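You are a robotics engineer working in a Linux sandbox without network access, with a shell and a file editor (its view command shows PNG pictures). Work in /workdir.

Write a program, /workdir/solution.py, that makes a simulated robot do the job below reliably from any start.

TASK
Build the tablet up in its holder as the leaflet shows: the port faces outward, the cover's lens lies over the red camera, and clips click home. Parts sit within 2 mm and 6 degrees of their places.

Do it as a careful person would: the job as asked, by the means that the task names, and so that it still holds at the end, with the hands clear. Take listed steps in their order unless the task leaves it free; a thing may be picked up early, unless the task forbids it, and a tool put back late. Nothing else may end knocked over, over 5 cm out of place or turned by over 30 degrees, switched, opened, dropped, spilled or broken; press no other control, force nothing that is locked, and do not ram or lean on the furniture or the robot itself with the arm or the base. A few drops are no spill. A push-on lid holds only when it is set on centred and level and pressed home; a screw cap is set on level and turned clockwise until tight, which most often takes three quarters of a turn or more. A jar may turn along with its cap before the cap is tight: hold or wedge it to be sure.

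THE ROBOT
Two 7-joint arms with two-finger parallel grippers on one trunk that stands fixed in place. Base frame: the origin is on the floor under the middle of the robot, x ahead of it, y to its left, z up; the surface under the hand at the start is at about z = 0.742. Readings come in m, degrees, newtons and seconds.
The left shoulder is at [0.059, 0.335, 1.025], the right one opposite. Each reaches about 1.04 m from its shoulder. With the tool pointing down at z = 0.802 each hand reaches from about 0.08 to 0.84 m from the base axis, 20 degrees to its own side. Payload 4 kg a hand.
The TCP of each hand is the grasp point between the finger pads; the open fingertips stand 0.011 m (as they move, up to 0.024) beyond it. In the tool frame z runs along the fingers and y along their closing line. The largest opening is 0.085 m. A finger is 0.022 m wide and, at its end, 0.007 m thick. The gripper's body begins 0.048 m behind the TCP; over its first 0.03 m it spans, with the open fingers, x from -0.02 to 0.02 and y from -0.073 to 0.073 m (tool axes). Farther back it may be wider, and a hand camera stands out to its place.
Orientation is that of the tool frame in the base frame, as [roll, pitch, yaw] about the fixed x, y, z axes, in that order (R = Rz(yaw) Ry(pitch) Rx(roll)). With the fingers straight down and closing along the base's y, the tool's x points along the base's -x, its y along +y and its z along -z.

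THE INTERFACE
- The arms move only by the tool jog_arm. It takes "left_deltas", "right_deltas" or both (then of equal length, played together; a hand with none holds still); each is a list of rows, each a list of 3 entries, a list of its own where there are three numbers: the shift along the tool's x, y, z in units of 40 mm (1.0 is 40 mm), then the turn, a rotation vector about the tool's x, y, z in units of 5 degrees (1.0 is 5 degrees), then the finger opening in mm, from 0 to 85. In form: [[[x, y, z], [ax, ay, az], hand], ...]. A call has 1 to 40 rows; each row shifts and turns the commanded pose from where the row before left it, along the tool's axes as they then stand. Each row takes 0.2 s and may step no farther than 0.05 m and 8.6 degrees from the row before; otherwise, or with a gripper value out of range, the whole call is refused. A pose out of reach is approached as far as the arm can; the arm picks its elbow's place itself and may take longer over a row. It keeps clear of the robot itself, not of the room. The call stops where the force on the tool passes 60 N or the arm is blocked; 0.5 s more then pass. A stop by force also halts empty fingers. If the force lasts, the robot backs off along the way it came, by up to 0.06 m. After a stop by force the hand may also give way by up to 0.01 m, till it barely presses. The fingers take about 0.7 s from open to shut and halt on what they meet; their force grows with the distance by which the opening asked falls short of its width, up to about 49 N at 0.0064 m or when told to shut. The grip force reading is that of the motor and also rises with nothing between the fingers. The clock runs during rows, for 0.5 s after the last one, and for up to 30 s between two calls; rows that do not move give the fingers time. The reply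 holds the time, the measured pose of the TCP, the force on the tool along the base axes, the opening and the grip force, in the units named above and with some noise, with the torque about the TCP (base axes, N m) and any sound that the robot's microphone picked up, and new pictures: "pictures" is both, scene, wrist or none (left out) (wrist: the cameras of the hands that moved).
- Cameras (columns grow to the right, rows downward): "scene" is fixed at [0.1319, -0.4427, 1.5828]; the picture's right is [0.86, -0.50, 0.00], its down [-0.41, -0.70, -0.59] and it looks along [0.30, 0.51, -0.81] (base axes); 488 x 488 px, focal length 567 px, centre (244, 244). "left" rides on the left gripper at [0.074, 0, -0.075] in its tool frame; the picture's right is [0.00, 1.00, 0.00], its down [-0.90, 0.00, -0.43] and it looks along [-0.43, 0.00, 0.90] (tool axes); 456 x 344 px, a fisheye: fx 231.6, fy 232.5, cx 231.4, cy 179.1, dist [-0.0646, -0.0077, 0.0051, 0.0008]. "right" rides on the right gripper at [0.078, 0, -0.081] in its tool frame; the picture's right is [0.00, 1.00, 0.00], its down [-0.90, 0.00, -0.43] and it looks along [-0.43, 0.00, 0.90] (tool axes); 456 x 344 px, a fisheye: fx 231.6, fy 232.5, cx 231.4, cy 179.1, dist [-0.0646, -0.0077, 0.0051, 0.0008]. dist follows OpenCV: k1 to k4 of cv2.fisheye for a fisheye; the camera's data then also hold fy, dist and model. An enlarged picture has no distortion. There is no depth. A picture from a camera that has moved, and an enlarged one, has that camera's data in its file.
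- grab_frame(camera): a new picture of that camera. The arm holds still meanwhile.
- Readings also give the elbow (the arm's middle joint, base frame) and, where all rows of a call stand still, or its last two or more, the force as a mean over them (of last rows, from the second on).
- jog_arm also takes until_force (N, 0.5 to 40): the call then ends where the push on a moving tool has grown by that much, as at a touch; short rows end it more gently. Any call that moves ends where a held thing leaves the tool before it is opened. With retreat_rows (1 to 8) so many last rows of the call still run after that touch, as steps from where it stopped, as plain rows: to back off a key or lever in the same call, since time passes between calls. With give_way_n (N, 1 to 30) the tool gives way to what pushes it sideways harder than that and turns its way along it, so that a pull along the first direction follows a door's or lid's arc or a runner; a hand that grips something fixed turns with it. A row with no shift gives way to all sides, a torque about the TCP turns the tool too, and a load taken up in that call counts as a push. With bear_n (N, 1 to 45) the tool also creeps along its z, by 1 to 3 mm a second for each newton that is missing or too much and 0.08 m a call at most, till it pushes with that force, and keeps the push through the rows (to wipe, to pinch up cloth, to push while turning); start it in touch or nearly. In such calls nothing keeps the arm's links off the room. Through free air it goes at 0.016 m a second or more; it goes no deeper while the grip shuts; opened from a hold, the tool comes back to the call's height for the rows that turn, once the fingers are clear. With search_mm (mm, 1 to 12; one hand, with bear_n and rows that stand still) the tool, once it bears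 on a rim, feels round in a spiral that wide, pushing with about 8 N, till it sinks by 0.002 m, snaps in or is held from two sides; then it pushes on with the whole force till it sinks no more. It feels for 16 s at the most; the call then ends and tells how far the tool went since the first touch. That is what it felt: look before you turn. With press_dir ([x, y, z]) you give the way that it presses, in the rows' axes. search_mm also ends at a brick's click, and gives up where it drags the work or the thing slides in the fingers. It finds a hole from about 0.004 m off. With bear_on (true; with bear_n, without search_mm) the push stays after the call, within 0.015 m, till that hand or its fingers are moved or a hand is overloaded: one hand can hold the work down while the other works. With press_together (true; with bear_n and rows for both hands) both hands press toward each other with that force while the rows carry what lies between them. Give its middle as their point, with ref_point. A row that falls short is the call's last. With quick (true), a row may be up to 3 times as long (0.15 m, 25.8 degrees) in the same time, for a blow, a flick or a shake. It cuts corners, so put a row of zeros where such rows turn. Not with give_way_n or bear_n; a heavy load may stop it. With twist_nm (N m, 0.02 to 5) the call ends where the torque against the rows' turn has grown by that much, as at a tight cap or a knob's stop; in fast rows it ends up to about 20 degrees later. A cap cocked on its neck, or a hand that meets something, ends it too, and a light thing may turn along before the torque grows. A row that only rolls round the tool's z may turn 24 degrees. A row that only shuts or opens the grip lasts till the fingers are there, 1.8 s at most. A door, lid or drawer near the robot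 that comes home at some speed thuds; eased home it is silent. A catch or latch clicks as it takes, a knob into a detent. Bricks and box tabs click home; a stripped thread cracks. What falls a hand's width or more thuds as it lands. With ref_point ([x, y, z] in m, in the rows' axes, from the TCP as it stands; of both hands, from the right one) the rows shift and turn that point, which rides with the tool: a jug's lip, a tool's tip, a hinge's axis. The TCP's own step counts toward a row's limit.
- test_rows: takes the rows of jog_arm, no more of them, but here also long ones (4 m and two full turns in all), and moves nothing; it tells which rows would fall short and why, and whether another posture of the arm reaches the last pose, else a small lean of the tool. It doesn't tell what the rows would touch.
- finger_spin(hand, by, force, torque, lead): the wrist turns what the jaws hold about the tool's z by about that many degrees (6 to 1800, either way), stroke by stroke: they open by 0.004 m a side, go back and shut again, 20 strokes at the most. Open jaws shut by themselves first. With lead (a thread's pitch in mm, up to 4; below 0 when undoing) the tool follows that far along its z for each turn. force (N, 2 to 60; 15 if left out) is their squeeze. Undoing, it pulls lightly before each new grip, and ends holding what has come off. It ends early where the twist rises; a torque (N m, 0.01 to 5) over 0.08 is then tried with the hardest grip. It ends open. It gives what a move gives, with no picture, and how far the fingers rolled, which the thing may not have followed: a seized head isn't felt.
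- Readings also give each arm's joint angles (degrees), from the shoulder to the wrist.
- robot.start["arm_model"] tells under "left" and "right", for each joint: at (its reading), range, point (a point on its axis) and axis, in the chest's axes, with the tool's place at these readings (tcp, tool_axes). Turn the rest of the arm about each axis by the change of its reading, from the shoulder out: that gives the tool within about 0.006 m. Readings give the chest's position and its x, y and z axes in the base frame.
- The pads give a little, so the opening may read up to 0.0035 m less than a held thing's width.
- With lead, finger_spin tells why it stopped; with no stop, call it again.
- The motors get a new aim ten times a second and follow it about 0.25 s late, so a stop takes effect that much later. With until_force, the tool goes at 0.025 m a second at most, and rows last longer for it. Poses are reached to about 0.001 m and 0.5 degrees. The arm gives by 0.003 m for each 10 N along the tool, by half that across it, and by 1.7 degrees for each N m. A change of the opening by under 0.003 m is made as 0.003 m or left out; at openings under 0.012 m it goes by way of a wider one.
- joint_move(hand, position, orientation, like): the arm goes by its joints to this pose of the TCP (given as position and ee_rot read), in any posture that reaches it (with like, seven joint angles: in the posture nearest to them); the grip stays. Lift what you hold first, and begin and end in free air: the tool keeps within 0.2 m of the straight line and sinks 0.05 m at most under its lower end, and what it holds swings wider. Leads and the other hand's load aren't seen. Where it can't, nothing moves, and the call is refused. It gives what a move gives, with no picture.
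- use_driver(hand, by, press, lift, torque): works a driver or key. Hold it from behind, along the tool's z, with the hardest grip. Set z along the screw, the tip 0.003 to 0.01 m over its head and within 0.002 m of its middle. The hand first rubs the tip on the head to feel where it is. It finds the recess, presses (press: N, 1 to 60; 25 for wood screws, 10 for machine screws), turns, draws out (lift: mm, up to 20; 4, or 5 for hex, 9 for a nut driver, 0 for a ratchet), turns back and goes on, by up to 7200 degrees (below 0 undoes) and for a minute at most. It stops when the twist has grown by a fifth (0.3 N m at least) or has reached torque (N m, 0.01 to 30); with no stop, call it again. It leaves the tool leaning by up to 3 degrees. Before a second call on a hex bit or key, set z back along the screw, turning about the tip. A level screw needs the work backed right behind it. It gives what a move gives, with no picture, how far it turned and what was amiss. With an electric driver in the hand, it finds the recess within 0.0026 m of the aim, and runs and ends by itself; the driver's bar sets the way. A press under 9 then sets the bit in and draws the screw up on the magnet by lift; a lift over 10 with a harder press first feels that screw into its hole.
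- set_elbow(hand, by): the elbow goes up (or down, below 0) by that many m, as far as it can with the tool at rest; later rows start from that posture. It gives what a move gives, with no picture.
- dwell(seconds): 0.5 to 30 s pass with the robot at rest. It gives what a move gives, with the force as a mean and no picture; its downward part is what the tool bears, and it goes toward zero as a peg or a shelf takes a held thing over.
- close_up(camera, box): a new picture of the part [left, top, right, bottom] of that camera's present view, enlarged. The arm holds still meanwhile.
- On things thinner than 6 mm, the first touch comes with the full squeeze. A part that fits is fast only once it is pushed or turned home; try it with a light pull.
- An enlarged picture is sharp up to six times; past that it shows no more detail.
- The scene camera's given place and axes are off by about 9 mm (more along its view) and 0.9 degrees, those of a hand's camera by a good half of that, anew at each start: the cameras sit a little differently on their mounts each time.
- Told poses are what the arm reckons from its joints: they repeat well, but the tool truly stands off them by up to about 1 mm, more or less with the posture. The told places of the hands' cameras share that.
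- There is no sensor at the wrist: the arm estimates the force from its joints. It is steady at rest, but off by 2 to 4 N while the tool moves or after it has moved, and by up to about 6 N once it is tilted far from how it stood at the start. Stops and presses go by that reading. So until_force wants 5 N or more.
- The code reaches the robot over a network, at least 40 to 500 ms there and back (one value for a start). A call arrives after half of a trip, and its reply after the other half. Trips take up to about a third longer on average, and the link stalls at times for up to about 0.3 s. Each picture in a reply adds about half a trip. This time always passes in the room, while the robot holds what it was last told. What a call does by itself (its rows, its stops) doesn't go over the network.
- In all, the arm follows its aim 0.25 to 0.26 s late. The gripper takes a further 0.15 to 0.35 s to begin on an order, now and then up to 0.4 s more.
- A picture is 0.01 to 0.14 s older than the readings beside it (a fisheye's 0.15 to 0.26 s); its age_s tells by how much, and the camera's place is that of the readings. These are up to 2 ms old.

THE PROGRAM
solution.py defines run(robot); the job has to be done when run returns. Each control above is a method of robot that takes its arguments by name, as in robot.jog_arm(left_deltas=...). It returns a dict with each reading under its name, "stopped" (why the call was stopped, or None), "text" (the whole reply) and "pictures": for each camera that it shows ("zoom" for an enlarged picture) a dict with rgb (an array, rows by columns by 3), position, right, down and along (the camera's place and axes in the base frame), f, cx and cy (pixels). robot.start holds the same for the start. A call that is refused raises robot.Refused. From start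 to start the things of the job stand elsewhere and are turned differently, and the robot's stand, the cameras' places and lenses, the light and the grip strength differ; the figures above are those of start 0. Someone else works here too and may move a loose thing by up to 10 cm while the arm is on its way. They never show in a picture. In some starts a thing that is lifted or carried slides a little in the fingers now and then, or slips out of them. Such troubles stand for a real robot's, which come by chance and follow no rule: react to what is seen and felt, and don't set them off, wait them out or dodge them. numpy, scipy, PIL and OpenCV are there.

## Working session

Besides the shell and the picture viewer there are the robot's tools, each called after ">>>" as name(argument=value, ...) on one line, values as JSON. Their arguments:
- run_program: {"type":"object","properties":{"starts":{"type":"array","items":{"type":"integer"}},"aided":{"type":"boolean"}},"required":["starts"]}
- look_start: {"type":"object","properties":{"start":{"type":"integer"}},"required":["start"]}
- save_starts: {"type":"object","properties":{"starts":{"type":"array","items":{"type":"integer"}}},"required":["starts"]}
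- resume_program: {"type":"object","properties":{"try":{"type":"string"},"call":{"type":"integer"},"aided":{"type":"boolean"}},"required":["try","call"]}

Start 0 reads:
time: 0.0
left_position: [0.5067, 0.1982, 0.9923]
left_ee_rot: [180.0, 0.0, -180.0]
left_wrist_force: [0.0, 0.0, 0.0]
left_ft_torque: [0.0, 0.0, 0.0]
left_gripper_width: 0.0853
left_gripper_force: 0.1
left_joint angles: [-5.9, 28.0, -34.7, 85.3, 16.4, 71.8, 149.2]
left_elbow: [0.2532, 0.3569, 1.3978]
right_position: [0.5228, -0.3283, 0.9956]
right_ee_rot: [180.0, 0.1, 179.9]
right_wrist_force: [0.0, 0.0, 0.0]
right_ft_torque: [0.0, 0.0, 0.0]
right_gripper_width: 0.0853
right_gripper_force: 0.1
right_joint angles: [-34.0, 34.5, -57.8, 85.1, 29.6, 76.6, 154.0]
right_elbow: [0.2491, -0.4681, 1.375]
chest position: [-0.0, 0.0001, 1.0247]
chest axes: [[1.0, 0.0, 0.0], [0.0, 1.0, 0.0], [0.0, 0.0, 1.0]]
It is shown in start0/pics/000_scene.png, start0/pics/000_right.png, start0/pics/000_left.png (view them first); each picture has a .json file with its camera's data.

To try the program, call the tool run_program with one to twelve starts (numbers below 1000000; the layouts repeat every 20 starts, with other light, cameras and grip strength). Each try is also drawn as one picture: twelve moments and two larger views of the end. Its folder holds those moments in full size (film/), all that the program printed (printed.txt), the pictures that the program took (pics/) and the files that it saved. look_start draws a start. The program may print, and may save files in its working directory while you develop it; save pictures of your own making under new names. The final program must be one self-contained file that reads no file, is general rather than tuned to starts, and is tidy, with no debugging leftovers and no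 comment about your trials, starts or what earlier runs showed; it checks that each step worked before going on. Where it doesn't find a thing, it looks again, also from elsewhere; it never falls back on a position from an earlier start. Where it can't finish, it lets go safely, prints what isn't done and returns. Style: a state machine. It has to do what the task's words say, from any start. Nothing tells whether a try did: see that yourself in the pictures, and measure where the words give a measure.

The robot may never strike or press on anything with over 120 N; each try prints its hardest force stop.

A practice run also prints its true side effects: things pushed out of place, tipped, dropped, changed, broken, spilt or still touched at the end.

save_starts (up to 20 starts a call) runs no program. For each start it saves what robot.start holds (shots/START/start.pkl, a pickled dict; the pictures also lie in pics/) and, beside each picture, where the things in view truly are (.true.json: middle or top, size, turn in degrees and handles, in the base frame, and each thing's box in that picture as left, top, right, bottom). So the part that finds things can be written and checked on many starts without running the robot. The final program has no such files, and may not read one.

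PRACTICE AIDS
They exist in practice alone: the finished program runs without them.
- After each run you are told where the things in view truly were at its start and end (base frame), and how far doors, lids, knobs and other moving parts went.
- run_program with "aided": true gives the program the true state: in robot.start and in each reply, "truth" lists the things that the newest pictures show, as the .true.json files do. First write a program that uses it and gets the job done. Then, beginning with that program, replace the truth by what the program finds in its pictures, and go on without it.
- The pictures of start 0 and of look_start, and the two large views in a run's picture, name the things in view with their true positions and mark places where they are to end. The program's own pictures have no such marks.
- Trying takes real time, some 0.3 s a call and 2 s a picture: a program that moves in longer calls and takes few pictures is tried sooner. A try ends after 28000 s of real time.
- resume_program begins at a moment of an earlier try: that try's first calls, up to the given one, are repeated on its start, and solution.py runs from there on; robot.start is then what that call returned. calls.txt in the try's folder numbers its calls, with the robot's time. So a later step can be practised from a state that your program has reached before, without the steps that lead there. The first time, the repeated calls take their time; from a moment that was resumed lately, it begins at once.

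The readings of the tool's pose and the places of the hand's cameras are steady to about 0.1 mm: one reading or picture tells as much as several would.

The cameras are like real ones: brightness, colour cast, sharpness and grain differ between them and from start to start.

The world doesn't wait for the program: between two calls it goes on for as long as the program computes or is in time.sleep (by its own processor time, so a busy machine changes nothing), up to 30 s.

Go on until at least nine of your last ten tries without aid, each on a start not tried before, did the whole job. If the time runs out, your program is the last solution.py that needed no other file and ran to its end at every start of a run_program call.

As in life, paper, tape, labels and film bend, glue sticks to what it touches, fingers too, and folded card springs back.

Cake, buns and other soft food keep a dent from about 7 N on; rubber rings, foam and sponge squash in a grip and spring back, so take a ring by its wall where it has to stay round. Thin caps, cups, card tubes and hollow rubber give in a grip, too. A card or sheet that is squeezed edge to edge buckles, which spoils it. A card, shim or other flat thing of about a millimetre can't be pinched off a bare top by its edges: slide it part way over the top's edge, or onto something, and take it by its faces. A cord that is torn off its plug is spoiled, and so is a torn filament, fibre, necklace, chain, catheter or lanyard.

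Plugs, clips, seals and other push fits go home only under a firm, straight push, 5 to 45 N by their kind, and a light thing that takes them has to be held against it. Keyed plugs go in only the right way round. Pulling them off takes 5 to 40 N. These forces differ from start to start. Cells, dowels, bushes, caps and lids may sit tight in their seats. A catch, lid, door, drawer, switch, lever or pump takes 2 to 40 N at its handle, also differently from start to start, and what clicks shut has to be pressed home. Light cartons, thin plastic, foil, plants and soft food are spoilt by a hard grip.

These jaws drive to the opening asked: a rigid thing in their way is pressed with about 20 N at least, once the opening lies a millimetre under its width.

```bash
cd /workdir; ls -laR . | head -50; cat start0/pics/*.json; nproc; free -g; python3 -V; python3 -c "import cv2, scipy, numpy; print(cv2.__version__, scipy.__version__, numpy.__version__)"
```

```text
.:
total 16
drwxr-xr-x  4 agent agent 4096 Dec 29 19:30 .
drwxr-xr-x 22 root  root  4096 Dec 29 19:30 ..
drwxr-xr-x  2 agent agent 4096 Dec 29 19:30 pics
drwxr-xr-x  3 agent agent 4096 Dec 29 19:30 start0

./pics:
total 8
drwxr-xr-x 2 agent agent 4096 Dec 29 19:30 .
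drwxr-xr-x 4 agent agent 4096 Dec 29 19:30 ..

./start0:
total 12
drwxr-xr-x 3 agent agent 4096 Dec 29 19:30 .
drwxr-xr-x 4 agent agent 4096 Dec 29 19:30 ..
drwxr-xr-x 2 agent agent 4096 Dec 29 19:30 pics

./start0/pics:
total 976
drwxr-xr-x 2 agent agent   4096 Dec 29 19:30 .
drwxr-xr-x 3 agent agent   4096 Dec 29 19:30 ..
-rw-r--r-- 1 agent agent    269 Jan  1  1970 000_left.json
-rw-r--r-- 1 agent agent 278871 Jan  1  1970 000_left.png
-rw-r--r-- 1 agent agent    273 Jan  1  1970 000_right.json
-rw-r--r-- 1 agent agent 275551 Jan  1  1970 000_right.png
-rw-r--r-- 1 agent agent    197 Jan  1  1970 000_scene.json
-rw-r--r-- 1 agent agent 416240 Jan  1  1970 000_scene.png
{"position": [0.433, 0.198, 1.0664], "right": [-0.0014, 1.0, 0.0005], "down": [0.9024, 0.0011, 0.4308], "along": [0.4308, 0.001, -0.9024], "f": 231.6, "cx": 231.4, "cy": 179.1, "fy": 232.5, "dist": [-0.0646, -0.0077, 0.0051, 0.0008], "model": "fisheye", "age_s": 0.241}{"position": [0.4448, -0.3283, 1.0769], "right": [-0.0001, 1.0, -0.0006], "down": [0.9019, 0.0003, 0.432], "along": [0.432, -0.0005, -0.9019], "f": 231.6, "cx": 231.4, "cy": 179.1, "fy": 232.5, "dist": [-0.0646, -0.0077, 0.0051, 0.0008], "model": "fisheye", "age_s": 0.196}{"position": [0.1319, -0.4427, 1.5828], "right": [0.8641, -0.5033, 0.0], "down": [-0.407, -0.6988, -0.5882], "along": [0.296, 0.5083, -0.8087], "f": 566.8, "cx": 244.0, "cy": 244.0, "age_s": 0.025}2
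               total        used        free      shared  buff/cache   available
Mem:               3           0           3           0           0           3
Swap:              0           0           0
Python 3.13.15
4.12.0 1.16.1 2.3.5
```

View /workdir/start0/pics/000_scene.png

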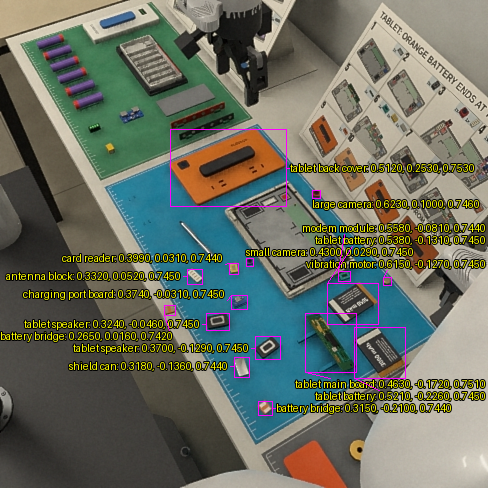

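View /workdir/start0/pics/000_right.png

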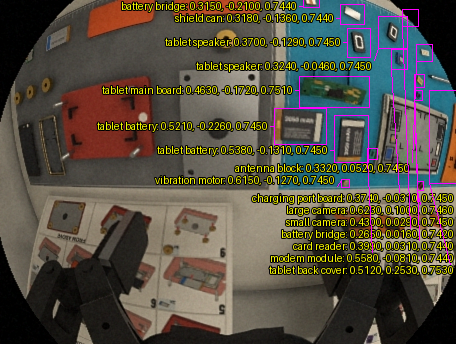

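View /workdir/start0/pics/000_left.png

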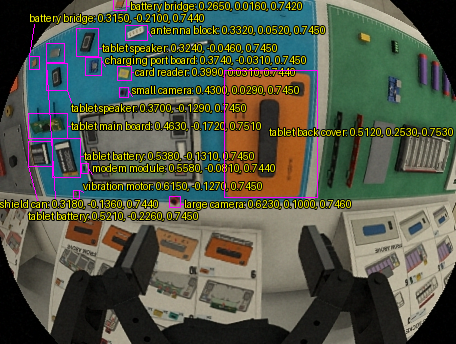

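>>> save_starts(starts=[0,1,2,3,4,5,6,7,8,9,10,11,12,13,14,15,16,17,18,19])

```text
shots/0: start.pkl, pics/000_scene.true.json, pics/000_right.true.json, pics/000_left.true.json
shots/1: start.pkl, pics/000_scene.true.json, pics/000_right.true.json, pics/000_left.true.json
shots/2: start.pkl, pics/000_scene.true.json, pics/000_right.true.json, pics/000_left.true.json
shots/3: start.pkl, pics/000_scene.true.json, pics/000_right.true.json, pics/000_left.true.json
shots/4: start.pkl, pics/000_scene.true.json, pics/000_right.true.json, pics/000_left.true.json
shots/5: start.pkl, pics/000_scene.true.json, pics/000_right.true.json, pics/000_left.true.json
shots/6: start.pkl, pics/000_scene.true.json, pics/000_right.true.json, pics/000_left.true.json
shots/7: start.pkl, pics/000_scene.true.json, pics/000_right.true.json, pics/000_left.true.json
shots/8: start.pkl, pics/000_scene.true.json, pics/000_right.true.json, pics/000_left.true.json
shots/9: start.pkl, pics/000_scene.true.json, pics/000_right.true.json, pics/000_left.true.json
shots/10: start.pkl, pics/000_scene.true.json, pics/000_right.true.json, pics/000_left.true.json
shots/11: start.pkl, pics/000_scene.true.json, pics/000_right.true.json, pics/000_left.true.json
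shots/12: start.pkl, pics/000_scene.true.json, pics/000_right.true.json, pics/000_left.true.json
shots/13: start.pkl, pics/000_scene.true.json, pics/000_right.true.json, pics/000_left.true.json
shots/14: start.pkl, pics/000_scene.true.json, pics/000_right.true.json, pics/000_left.true.json
shots/15: start.pkl, pics/000_scene.true.json, pics/000_right.true.json, pics/000_left.true.json
shots/16: start.pkl, pics/000_scene.true.json, pics/000_right.true.json, pics/000_left.true.json
shots/17: start.pkl, pics/000_scene.true.json, pics/000_right.true.json, pics/000_left.true.json
shots/18: start.pkl, pics/000_scene.true.json, pics/000_right.true.json, pics/000_left.true.json
shots/19: start.pkl, pics/000_scene.true.json, pics/000_right.true.json, pics/000_left.true.json
```

```bash
cd /workdir; ls -la shots/0 shots/0/pics; cat shots/0/pics/000_scene.true.json; echo; python3 -c "
import pickle
s=pickle.load(open('shots/0/start.pkl','rb'))
for k,v in s.items():
    if k=='pictures':
        for c,p in v.items():
            print(c,{a:(b.shape if hasattr(b,'shape') else b) for a,b in p.items()})
    else: print(k,':',v)
"
```

```text
shots/0:
total 1636
drwxr-xr-x  3 agent agent    4096 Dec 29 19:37 .
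drwxr-xr-x 22 agent agent    4096 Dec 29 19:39 ..
drwxr-xr-x  2 agent agent    4096 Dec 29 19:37 pics
-rw-r--r--  1 agent agent 1660482 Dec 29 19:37 start.pkl

shots/0/pics:
total 948
drwxr-xr-x 2 agent agent   4096 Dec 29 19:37 .
drwxr-xr-x 3 agent agent   4096 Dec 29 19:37 ..
-rw-r--r-- 1 agent agent    269 Jan  1  1970 000_left.json
-rw-r--r-- 1 agent agent 262663 Jan  1  1970 000_left.png
-rw-r--r-- 1 agent agent   2795 Jan  1  1970 000_left.true.json
-rw-r--r-- 1 agent agent    273 Jan  1  1970 000_right.json
-rw-r--r-- 1 agent agent 260155 Jan  1  1970 000_right.png
-rw-r--r-- 1 agent agent   2811 Jan  1  1970 000_right.true.json
-rw-r--r-- 1 agent agent    197 Jan  1  1970 000_scene.json
-rw-r--r-- 1 agent agent 405535 Jan  1  1970 000_scene.png
-rw-r--r-- 1 agent agent   2833 Jan  1  1970 000_scene.true.json
{"time_s": 0.0, "things": [{"name": "tablet speaker", "centre": [0.37, -0.129, 0.745], "size": [0.022, 0.036, 0.007], "yaw": 97.0, "tilt": 0, "foot_top_z": [0.742, 0.749], "box": [255, 336, 280, 359]}, {"name": "tablet speaker", "centre": [0.324, -0.046, 0.745], "size": [0.022, 0.036, 0.007], "yaw": 72.0, "tilt": 0, "foot_top_z": [0.742, 0.749], "box": [206, 313, 229, 330]}, {"name": "antenna block", "centre": [0.332, 0.052, 0.745], "size": [0.012, 0.028, 0.006], "yaw": 13.0, "tilt": 0, "foot_top_z": [0.742, 0.748], "box": [187, 269, 202, 284]}, {"name": "vibration motor", "centre": [0.615, -0.127, 0.745], "size": [0.013, 0.013, 0.006], "yaw": 15.0, "tilt": 0, "foot_top_z": [0.742, 0.748], "box": [383, 277, 391, 285]}, {"name": "charging port board", "centre": [0.374, -0.031, 0.745], "size": [0.018, 0.024, 0.006], "yaw": 85.0, "tilt": 0, "foot_top_z": [0.742, 0.748], "box": [231, 295, 247, 309]}, {"name": "large camera", "centre": [0.623, 0.1, 0.746], "size":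 [0.015, 0.015, 0.008], "yaw": 139.0, "tilt": 0, "foot_top_z": [0.742, 0.75], "box": [312, 190, 320, 198]}, {"name": "small camera", "centre": [0.43, 0.029, 0.745], "size": [0.011, 0.011, 0.007], "yaw": 71.0, "tilt": 0, "foot_top_z": [0.742, 0.749], "box": [246, 258, 253, 266]}, {"name": "tablet main board", "centre": [0.463, -0.172, 0.751], "size": [0.11, 0.03, 0.004], "yaw": -92.0, "tilt": 24, "foot_top_z": [0.742, 0.76], "box": [305, 313, 356, 372]}, {"name": "tablet battery", "centre": [0.538, -0.131, 0.745], "size": [0.048, 0.074, 0.006], "yaw": -86.0, "tilt": 0, "foot_top_z": [0.742, 0.748], "box": [327, 283, 378, 324]}, {"name": "tablet battery", "centre": [0.521, -0.226, 0.745], "size": [0.048, 0.074, 0.006], "yaw": 179.0, "tilt": 0, "foot_top_z": [0.742, 0.748], "box": [354, 327, 405, 378]}, {"name": "battery bridge", "centre": [0.265, 0.016, 0.742], "size": [0.014, 0.017, 0.004], "yaw": 77.0, "tilt": 0, "foot_top_z": [0.74, 0.744], "box": [164, 305, 175, 315]}, {"name": "battery bridge", "centre": [0.315, -0.21, 0.744], "size": [0.014, 0.017, 0.004], "yaw": -173.0, "tilt": 0, "foot_top_z": [0.742, 0.746], "box": [258, 401, 272, 415]}, {"name": "shield can", "centre": [0.318, -0.136, 0.744], "size": [0.03, 0.017, 0.005], "yaw": 77.0, "tilt": 0, "foot_top_z": [0.742, 0.746], "box": [234, 357, 249, 377]}, {"name": "card reader", "centre": [0.399, 0.031, 0.744], "size": [0.018, 0.013, 0.005], "yaw": -109.0, "tilt": 0, "foot_top_z": [0.742, 0.747], "box": [229, 263, 238, 274]}, {"name": "modem module", "centre": [0.558, -0.081, 0.744], "size": [0.018, 0.013, 0.005], "yaw": 171.0, "tilt": 0, "foot_top_z": [0.742, 0.747], "box": [338, 271, 350, 281]}, {"name": "tablet back cover", "centre": [0.512, 0.253, 0.753], "size": [0.205, 0.125, 0.022], "yaw": 0.0, "tilt": 0, "foot_top_z":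 [0.742, 0.763], "box": [170, 129, 286, 206]}]}
stopped : None
text : time: 0.0
left_position: [0.5067, 0.1982, 0.9923]
left_ee_rot: [180.0, 0.0, -180.0]
left_wrist_force: [0.0, 0.0, 0.0]
left_ft_torque: [0.0, 0.0, 0.0]
left_gripper_width: 0.0853
left_gripper_force: 0.1
left_joint angles: [-5.9, 28.0, -34.7, 85.3, 16.4, 71.8, 149.2]
left_elbow: [0.2532, 0.3569, 1.3978]
right_position: [0.5228, -0.3283, 0.9956]
right_ee_rot: [180.0, 0.1, 179.9]
right_wrist_force: [0.0, 0.0, 0.0]
right_ft_torque: [0.0, 0.0, 0.0]
right_gripper_width: 0.0853
right_gripper_force: 0.1
right_joint angles: [-34.0, 34.5, -57.8, 85.1, 29.6, 76.6, 154.0]
right_elbow: [0.2491, -0.4681, 1.375]
chest position: [-0.0, 0.0001, 1.0247]
chest axes: [[1.0, 0.0, 0.0], [0.0, 1.0, 0.0], [0.0, 0.0, 1.0]]
time : 0.0
left_position : [0.5067, 0.1982, 0.9923]
left_ee_rot : [180.0, 0.0, -180.0]
left_wrist_force : [0.0, 0.0, 0.0]
left_ft_torque : [0.0, 0.0, 0.0]
left_gripper_width : 0.0853
left_gripper_force : 0.1
left_joint angles : [-5.9, 28.0, -34.7, 85.3, 16.4, 71.8, 149.2]
left_elbow : [0.2532, 0.3569, 1.3978]
right_position : [0.5228, -0.3283, 0.9956]
right_ee_rot : [180.0, 0.1, 179.9]
right_wrist_force : [0.0, 0.0, 0.0]
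right_ft_torque : [0.0, 0.0, 0.0]
right_gripper_width : 0.0853
right_gripper_force : 0.1
right_joint angles : [-34.0, 34.5, -57.8, 85.1, 29.6, 76.6, 154.0]
right_elbow : [0.2491, -0.4681, 1.375]
chest position : [-0.0, 0.0001, 1.0247]
chest axes : [[1.0, 0.0, 0.0], [0.0, 1.0, 0.0], [0.0, 0.0, 1.0]]
scene {'position': (3,), 'right': (3,), 'down': (3,), 'along': (3,), 'f': 566.8, 'cx': 244.0, 'cy': 244.0, 'age_s': 0.025, 'rgb': (488, 488, 3)}
right {'position': (3,), 'right': (3,), 'down': (3,), 'along': (3,), 'f': 231.6, 'cx': 231.4, 'cy': 179.1, 'fy': 232.5, 'dist': (4,), 'model': 'fisheye', 'age_s': 0.196, 'rgb': (344, 456, 3)}
left {'position': (3,), 'right': (3,), 'down': (3,), 'along': (3,), 'f': 231.6, 'cx': 231.4, 'cy': 179.1, 'fy': 232.5, 'dist': (4,), 'model': 'fisheye', 'age_s': 0.241, 'rgb': (344, 456, 3)}
arm_model : {'left': {'at': [-5.95, 27.98, -34.73, 85.29, 16.38, 71.81, 149.21], 'range': [[-175.0, 175.0], [-126.0, 126.0], [-175.0, 175.0], [2.0, 145.0], [-175.0, 175.0], [-117.0, 117.0], [-175.0, 175.0]], 'point': [[0.06, 0.33, -0.1284], [0.0594, 0.3353, 0.0], [0.157, 0.3519, 0.1858], [0.2525, 0.3566, 0.3733], [0.4201, 0.2498, 0.31], [0.5065, 0.1982, 0.2769], [0.5065, 0.1981, 0.1095]], 'axis': [[0.0, 0.0, -1.0], [-0.1037, 0.9946, 0.0], [0.4667, 0.0486, 0.8831], [0.4152, 0.8696, -0.2673], [0.8166, -0.4857, -0.3119], [0.5114, 0.8593, 0.0006], [0.0007, 0.0004, -1.0]], 'slides': [False, False, False, False, False, False, False], 'tcp': [0.5066, 0.1982, -0.0326], 'tool_axes': [[-1.0, -0.0006, -0.0007], [-0.0006, 1.0, 0.0004], [0.0007, 0.0004, -1.0]]}, 'right': {'at': [-34.03, 34.52, -57.75, 85.11, 29.56, 76.57, 153.95], 'range': [[-175.0, 175.0], [-126.0, 126.0], [-175.0, 175.0], [2.0, 145.0], [-175.0, 175.0], [-117.0, 117.0], [-175.0, 175.0]], 'point': [[0.06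, -0.33, -0.1284], [0.057, -0.3345, 0.0], [0.1522, -0.4064, 0.1733], [0.2492, -0.4678, 0.3497], [0.4298, -0.3737, 0.3047], [0.5223, -0.3284, 0.2802], [0.5225, -0.3283, 0.1127]], 'axis': [[0.0, 0.0, 1.0], [0.5596, 0.8288, 0.0], [-0.4696, 0.3171, -0.824], [-0.2789, 0.8322, 0.4792], [-0.8746, -0.4262, 0.231], [-0.4383, 0.8989, -0.0009], [-0.0015, 0.0003, 1.0]], 'slides': [False, False, False, False, False, False, False], 'tcp': [0.5227, -0.3283, -0.0293], 'tool_axes': [[-1.0, 0.0009, -0.0015], [0.0009, 1.0, -0.0003], [0.0015, -0.0003, -1.0]]}}
```

```bash
cd /workdir; mkdir -p w; python3 -c "
import cv2, numpy as np
for k in range(0,20,4):
    ims=[cv2.resize(cv2.imread(f'shots/{i}/pics/000_scene.png'),None,fx=1.5,fy=1.5,interpolation=cv2.INTER_CUBIC) for i in range(k,k+4)]
    cv2.imwrite(f'w/m{k}.png',np.vstack([np.hstack(ims[:2]),np.hstack(ims[2:])]))
"
python3 -c "
import json,glob
for i in range(20):
    T={}
    print('---',i)
    best=None
    for c in ['scene','left','right']:
        t=json.load(open(f'shots/{i}/pics/000_{c}.true.json'))['things']
        for x in t: T[(x['name'],tuple(x['centre']))]=x
    for x in T.values(): print(x['name'],x['centre'],x['size'],x['yaw'],x['tilt'],x['foot_top_z'], {k:v for k,v in x.items() if k not in ['name','centre','size','yaw','tilt','foot_top_z','box']})
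" > w/truth.txt; head -120 w/truth.txt
```

```text
--- 0
tablet speaker [0.37, -0.129, 0.745] [0.022, 0.036, 0.007] 97.0 0 [0.742, 0.749] {}
tablet speaker [0.324, -0.046, 0.745] [0.022, 0.036, 0.007] 72.0 0 [0.742, 0.749] {}
antenna block [0.332, 0.052, 0.745] [0.012, 0.028, 0.006] 13.0 0 [0.742, 0.748] {}
vibration motor [0.615, -0.127, 0.745] [0.013, 0.013, 0.006] 15.0 0 [0.742, 0.748] {}
charging port board [0.374, -0.031, 0.745] [0.018, 0.024, 0.006] 85.0 0 [0.742, 0.748] {}
large camera [0.623, 0.1, 0.746] [0.015, 0.015, 0.008] 139.0 0 [0.742, 0.75] {}
small camera [0.43, 0.029, 0.745] [0.011, 0.011, 0.007] 71.0 0 [0.742, 0.749] {}
tablet main board [0.463, -0.172, 0.751] [0.11, 0.03, 0.004] -92.0 24 [0.742, 0.76] {}
tablet battery [0.538, -0.131, 0.745] [0.048, 0.074, 0.006] -86.0 0 [0.742, 0.748] {}
tablet battery [0.521, -0.226, 0.745] [0.048, 0.074, 0.006] 179.0 0 [0.742, 0.748] {}
battery bridge [0.265, 0.016, 0.742] [0.014, 0.017, 0.004] 77.0 0 [0.74, 0.744] {}
battery bridge [0.315, -0.21, 0.744] [0.014, 0.017, 0.004] -173.0 0 [0.742, 0.746] {}
shield can [0.318, -0.136, 0.744] [0.03, 0.017, 0.005] 77.0 0 [0.742, 0.746] {}
card reader [0.399, 0.031, 0.744] [0.018, 0.013, 0.005] -109.0 0 [0.742, 0.747] {}
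modem module [0.558, -0.081, 0.744] [0.018, 0.013, 0.005] 171.0 0 [0.742, 0.747] {}
tablet back cover [0.512, 0.253, 0.753] [0.205, 0.125, 0.022] 0.0 0 [0.742, 0.763] {}
--- 1
tablet speaker [0.339, 0.08, 0.745] [0.022, 0.036, 0.007] -26.0 0 [0.742, 0.749] {}
tablet speaker [0.357, -0.138, 0.745] [0.022, 0.036, 0.007] -96.0 0 [0.742, 0.749] {}
antenna block [0.258, 0.065, 0.743] [0.012, 0.028, 0.006] 3.0 0 [0.74, 0.746] {}
vibration motor [0.429, -0.091, 0.745] [0.013, 0.013, 0.006] -129.0 0 [0.742, 0.748] {}
charging port board [0.357, -0.063, 0.745] [0.018, 0.024, 0.006] -171.0 0 [0.742, 0.748] {}
large camera [0.284, -0.169, 0.746] [0.015, 0.015, 0.008] -65.0 0 [0.742, 0.75] {}
small camera [0.606, 0.006, 0.745] [0.011, 0.011, 0.007] 67.0 0 [0.742, 0.749] {}
tablet main board [0.519, -0.26, 0.748] [0.11, 0.03, 0.004] -63.0 3 [0.742, 0.753] {}
tablet battery [0.463, -0.207, 0.745] [0.048, 0.074, 0.006] -74.0 0 [0.742, 0.748] {}
tablet battery [0.338, -0.267, 0.745] [0.048, 0.074, 0.006] 167.0 0 [0.742, 0.748] {}
battery bridge [0.399, -0.347, 0.744] [0.014, 0.017, 0.004] -121.0 0 [0.742, 0.746] {}
battery bridge [0.601, -0.278, 0.744] [0.014, 0.017, 0.004] 80.0 0 [0.742, 0.746] {}
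shield can [0.67, -0.373, 0.742] [0.03, 0.017, 0.005] -72.0 0 [0.74, 0.744] {}
card reader [0.415, -0.271, 0.744] [0.018, 0.013, 0.005] -146.0 0 [0.742, 0.747] {}
modem module [0.586, -0.194, 0.744] [0.018, 0.013, 0.005] 120.0 0 [0.742, 0.747] {}
tablet back cover [0.5, 0.142, 0.753] [0.205, 0.125, 0.022] 4.0 0 [0.742, 0.763] {}
--- 2
tablet speaker [0.477, -0.206, 0.745] [0.022, 0.036, 0.007] 156.0 0 [0.742, 0.749] {}
tablet speaker [0.372, 0.28, 0.745] [0.022, 0.036, 0.007] 149.0 9 [0.74, 0.75] {}
antenna block [0.723, 0.085, 0.745] [0.012, 0.028, 0.006] 107.0 0 [0.742, 0.748] {}
vibration motor [0.499, 0.069, 0.745] [0.013, 0.013, 0.006] -82.0 0 [0.742, 0.748] {}
charging port board [0.447, 0.125, 0.745] [0.018, 0.024, 0.006] -113.0 0 [0.742, 0.748] {}
large camera [0.402, 0.103, 0.746] [0.015, 0.015, 0.008] -77.0 0 [0.742, 0.75] {}
small camera [0.537, -0.048, 0.745] [0.011, 0.011, 0.007] -94.0 0 [0.742, 0.749] {}
tablet main board [0.54, -0.225, 0.751] [0.11, 0.03, 0.004] -90.0 0 [0.749, 0.753] {}
tablet battery [0.675, -0.197, 0.745] [0.048, 0.074, 0.006] -92.0 0 [0.742, 0.748] {}
tablet battery [0.697, -0.277, 0.745] [0.048, 0.074, 0.006] 7.0 0 [0.742, 0.748] {}
battery bridge [0.446, -0.01, 0.744] [0.014, 0.017, 0.004] 136.0 0 [0.742, 0.746] {}
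battery bridge [0.583, -0.152, 0.744] [0.014, 0.017, 0.004] 35.0 0 [0.742, 0.746] {}
shield can [0.723, -0.092, 0.744] [0.03, 0.017, 0.005] -162.0 0 [0.742, 0.746] {}
card reader [0.71, -0.036, 0.744] [0.018, 0.013, 0.005] -28.0 0 [0.742, 0.747] {}
modem module [0.41, -0.051, 0.744] [0.018, 0.013, 0.005] 82.0 0 [0.742, 0.747] {}
tablet back cover [0.603, 0.184, 0.753] [0.205, 0.125, 0.022] -2.0 0 [0.742, 0.763] {}
--- 3
tablet speaker [0.375, -0.083, 0.745] [0.022, 0.036, 0.007] -110.0 0 [0.742, 0.749] {}
tablet speaker [0.587, 0.178, 0.745] [0.022, 0.036, 0.007] -89.0 0 [0.742, 0.749] {}
antenna block [0.292, 0.172, 0.745] [0.012, 0.028, 0.006] 11.0 0 [0.742, 0.748] {}
vibration motor [0.374, -0.149, 0.745] [0.013, 0.013, 0.006] -88.0 0 [0.742, 0.748] {}
charging port board [0.42, 0.061, 0.745] [0.018, 0.024, 0.006] 128.0 0 [0.742, 0.748] {}
large camera [0.351, 0.001, 0.746] [0.015, 0.015, 0.008] 147.0 0 [0.742, 0.75] {}
small camera [0.451, -0.092, 0.745] [0.011, 0.011, 0.007] -142.0 0 [0.742, 0.749] {}
tablet main board [0.44, -0.175, 0.751] [0.11, 0.03, 0.004] -90.0 0 [0.749, 0.753] {}
tablet battery [0.593, -0.127, 0.745] [0.048, 0.074, 0.006] 162.0 0 [0.742, 0.748] {}
tablet battery [0.688, -0.23, 0.743] [0.048, 0.074, 0.006] -96.0 0 [0.74, 0.746] {}
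battery bridge [0.337, -0.24, 0.744] [0.014, 0.017, 0.004] -164.0 0 [0.742, 0.746] {}
battery bridge [0.302, -0.013, 0.744] [0.014, 0.017, 0.004] 42.0 0 [0.742, 0.746] {}
shield can [0.392, -0.197, 0.744] [0.03, 0.017, 0.005] 147.0 0 [0.742, 0.746] {}
card reader [0.493, -0.095, 0.744] [0.018, 0.013, 0.005] 13.0 0 [0.742, 0.747] {}
modem module [0.262, -0.056, 0.742] [0.018, 0.013, 0.005] -10.0 0 [0.74, 0.745] {}
tablet back cover [0.444, 0.229, 0.753] [0.205, 0.125, 0.022] 4.0 0 [0.742, 0.763] {}
--- 4
tablet speaker [0.412, 0.198, 0.745] [0.022, 0.036, 0.007] -68.0 0 [0.742, 0.749] {}
tablet speaker [0.342, 0.217, 0.745] [0.022, 0.036, 0.007] 142.0 0 [0.742, 0.749] {}
antenna block [0.263, 0.348, 0.743] [0.012, 0.028, 0.006] -152.0 0 [0.74, 0.746] {}
vibration motor [0.364, 0.032, 0.745] [0.013, 0.013, 0.006] -162.0 0 [0.742, 0.748] {}
charging port board [0.462, -0.054, 0.745] [0.018, 0.024, 0.006] -94.0 0 [0.742, 0.748] {}
large camera [0.373, -0.001, 0.746] [0.015, 0.015, 0.008] -4.0 0 [0.742, 0.75] {}
small camera [0.305, 0.086, 0.745] [0.011, 0.011, 0.007] -113.0 0 [0.742, 0.749] {}
tablet main board [0.393, -0.095, 0.744] [0.11, 0.03, 0.004] -90.0 0 [0.742, 0.746] {}
tablet battery [0.324, -0.081, 0.745] [0.048, 0.074, 0.006] -1.0 0 [0.742, 0.748] {}
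tablet battery [0.54, -0.061, 0.745] [0.048, 0.074, 0.006] 95.0 0 [0.742, 0.748] {}
battery bridge [0.265, -0.002, 0.742] [0.014, 0.017, 0.004] -109.0 0 [0.74, 0.744] {}
battery bridge [0.423, 0.098, 0.744] [0.014, 0.017, 0.004] 140.0 0 [0.742, 0.746] {}
shield can [0.356, 0.149, 0.744] [0.03, 0.017, 0.005] -161.0 0 [0.742, 0.746] {}
card reader [0.611, 0.176, 0.744] [0.018, 0.013, 0.005] 73.0 0 [0.742, 0.747] {}
modem module [0.284, -0.184, 0.744] [0.018, 0.013, 0.005] -151.0 0 [0.742, 0.747] {}
tablet back cover [0.512, 0.303, 0.753] [0.205, 0.125, 0.022] 0.0 0 [0.742, 0.763] {}
--- 5
tablet speaker [0.709, 0.026, 0.745] [0.022, 0.036, 0.007] 178.0 0 [0.742, 0.749] {}
tablet speaker [0.476, 0.092, 0.745] [0.022, 0.036, 0.007] -166.0 0 [0.742, 0.749] {}
antenna block [0.47, 0.373, 0.745] [0.012, 0.028, 0.006] 39.0 0 [0.742, 0.748] {}
vibration motor [0.524, 0.145, 0.745] [0.013, 0.013, 0.006] 165.0 0 [0.742, 0.748] {}
charging port board [0.459, 0.26, 0.745] [0.018, 0.024, 0.006] -93.0 0 [0.742, 0.748] {}
large camera [0.417, 0.101, 0.746] [0.015, 0.015, 0.008] -129.0 0 [0.742, 0.75] {}
small camera [0.404, -0.074, 0.745] [0.011, 0.011, 0.007] 59.0 0 [0.742, 0.749] {}
tablet main board [0.54, -0.125, 0.751] [0.11, 0.03, 0.004] -90.0 0 [0.749, 0.753] {}
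tablet battery [0.481, 0.017, 0.745] [0.048, 0.074, 0.006] -74.0 0 [0.742, 0.748] {}
tablet battery [0.601, -0.098, 0.745] [0.048, 0.074, 0.006] 19.0 0 [0.742, 0.748] {}
battery bridge [0.359, 0.086, 0.742] [0.014, 0.017, 0.004] 160.0 0 [0.74, 0.744] {}
battery bridge [0.385, -0.016, 0.744] [0.014, 0.017, 0.004] 36.0 0 [0.742, 0.746] {}
shield can [0.442, -0.196, 0.744] [0.03, 0.017, 0.005] 97.0 0 [0.742, 0.746] {}
card reader [0.494, -0.048, 0.744] [0.018, 0.013, 0.005] 111.0 0 [0.742, 0.747] {}
modem module [0.45, -0.152, 0.744] [0.018, 0.013, 0.005] -34.0 0 [0.742, 0.747] {}
tablet back cover [0.601, 0.272, 0.753] [0.205, 0.125, 0.022] -1.0 0 [0.742, 0.763] {}
--- 6
tablet speaker [0.312, 0.205, 0.745] [0.022, 0.036, 0.007] -26.0 0 [0.742, 0.749] {}
tablet speaker [0.612, -0.021, 0.745] [0.022, 0.036, 0.007] -135.0 0 [0.742, 0.749] {}
antenna block [0.317, -0.252, 0.745] [0.012, 0.028, 0.006] 115.0 0 [0.742, 0.748] {}
vibration motor [0.564, -0.218, 0.745] [0.013, 0.013, 0.006] 100.0 0 [0.742, 0.748] {}
charging port board [0.358, 0.149, 0.745] [0.018, 0.024, 0.006] 17.0 0 [0.742, 0.748] {}
large camera [0.469, -0.197, 0.746] [0.015, 0.015, 0.008] 50.0 0 [0.742, 0.75] {}
small camera [0.419, -0.325, 0.745] [0.011, 0.011, 0.007] -17.0 0 [0.742, 0.749] {}
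tablet main board [0.383, -0.237, 0.744] [0.11, 0.03, 0.004] -93.0 0 [0.742, 0.746] {}
tablet battery [0.594, -0.33, 0.745] [0.048, 0.074, 0.006] -175.0 0 [0.742, 0.748] {}
tablet battery [0.392, -0.02, 0.745] [0.048, 0.074, 0.006] 75.0 0 [0.742, 0.748] {}
battery bridge [0.504, -0.231, 0.744] [0.014, 0.017, 0.004] 171.0 0 [0.742, 0.746] {}
battery bridge [0.325, -0.194, 0.744] [0.014, 0.017, 0.004] 36.0 0 [0.742, 0.746] {}
shield can [0.466, -0.264, 0.744] [0.03, 0.017, 0.005] 80.0 0 [0.742, 0.746] {}
card reader [0.376, 0.046, 0.744] [0.018, 0.013, 0.005] -7.0 0 [0.742, 0.747] {}
modem module [0.339, 0.107, 0.744] [0.018, 0.013, 0.005] 12.0 0 [0.742, 0.747] {}
tablet back cover [0.504, 0.148, 0.753] [0.205, 0.125, 0.022] 1.0 0 [0.742, 0.763] {}
--- 7
```

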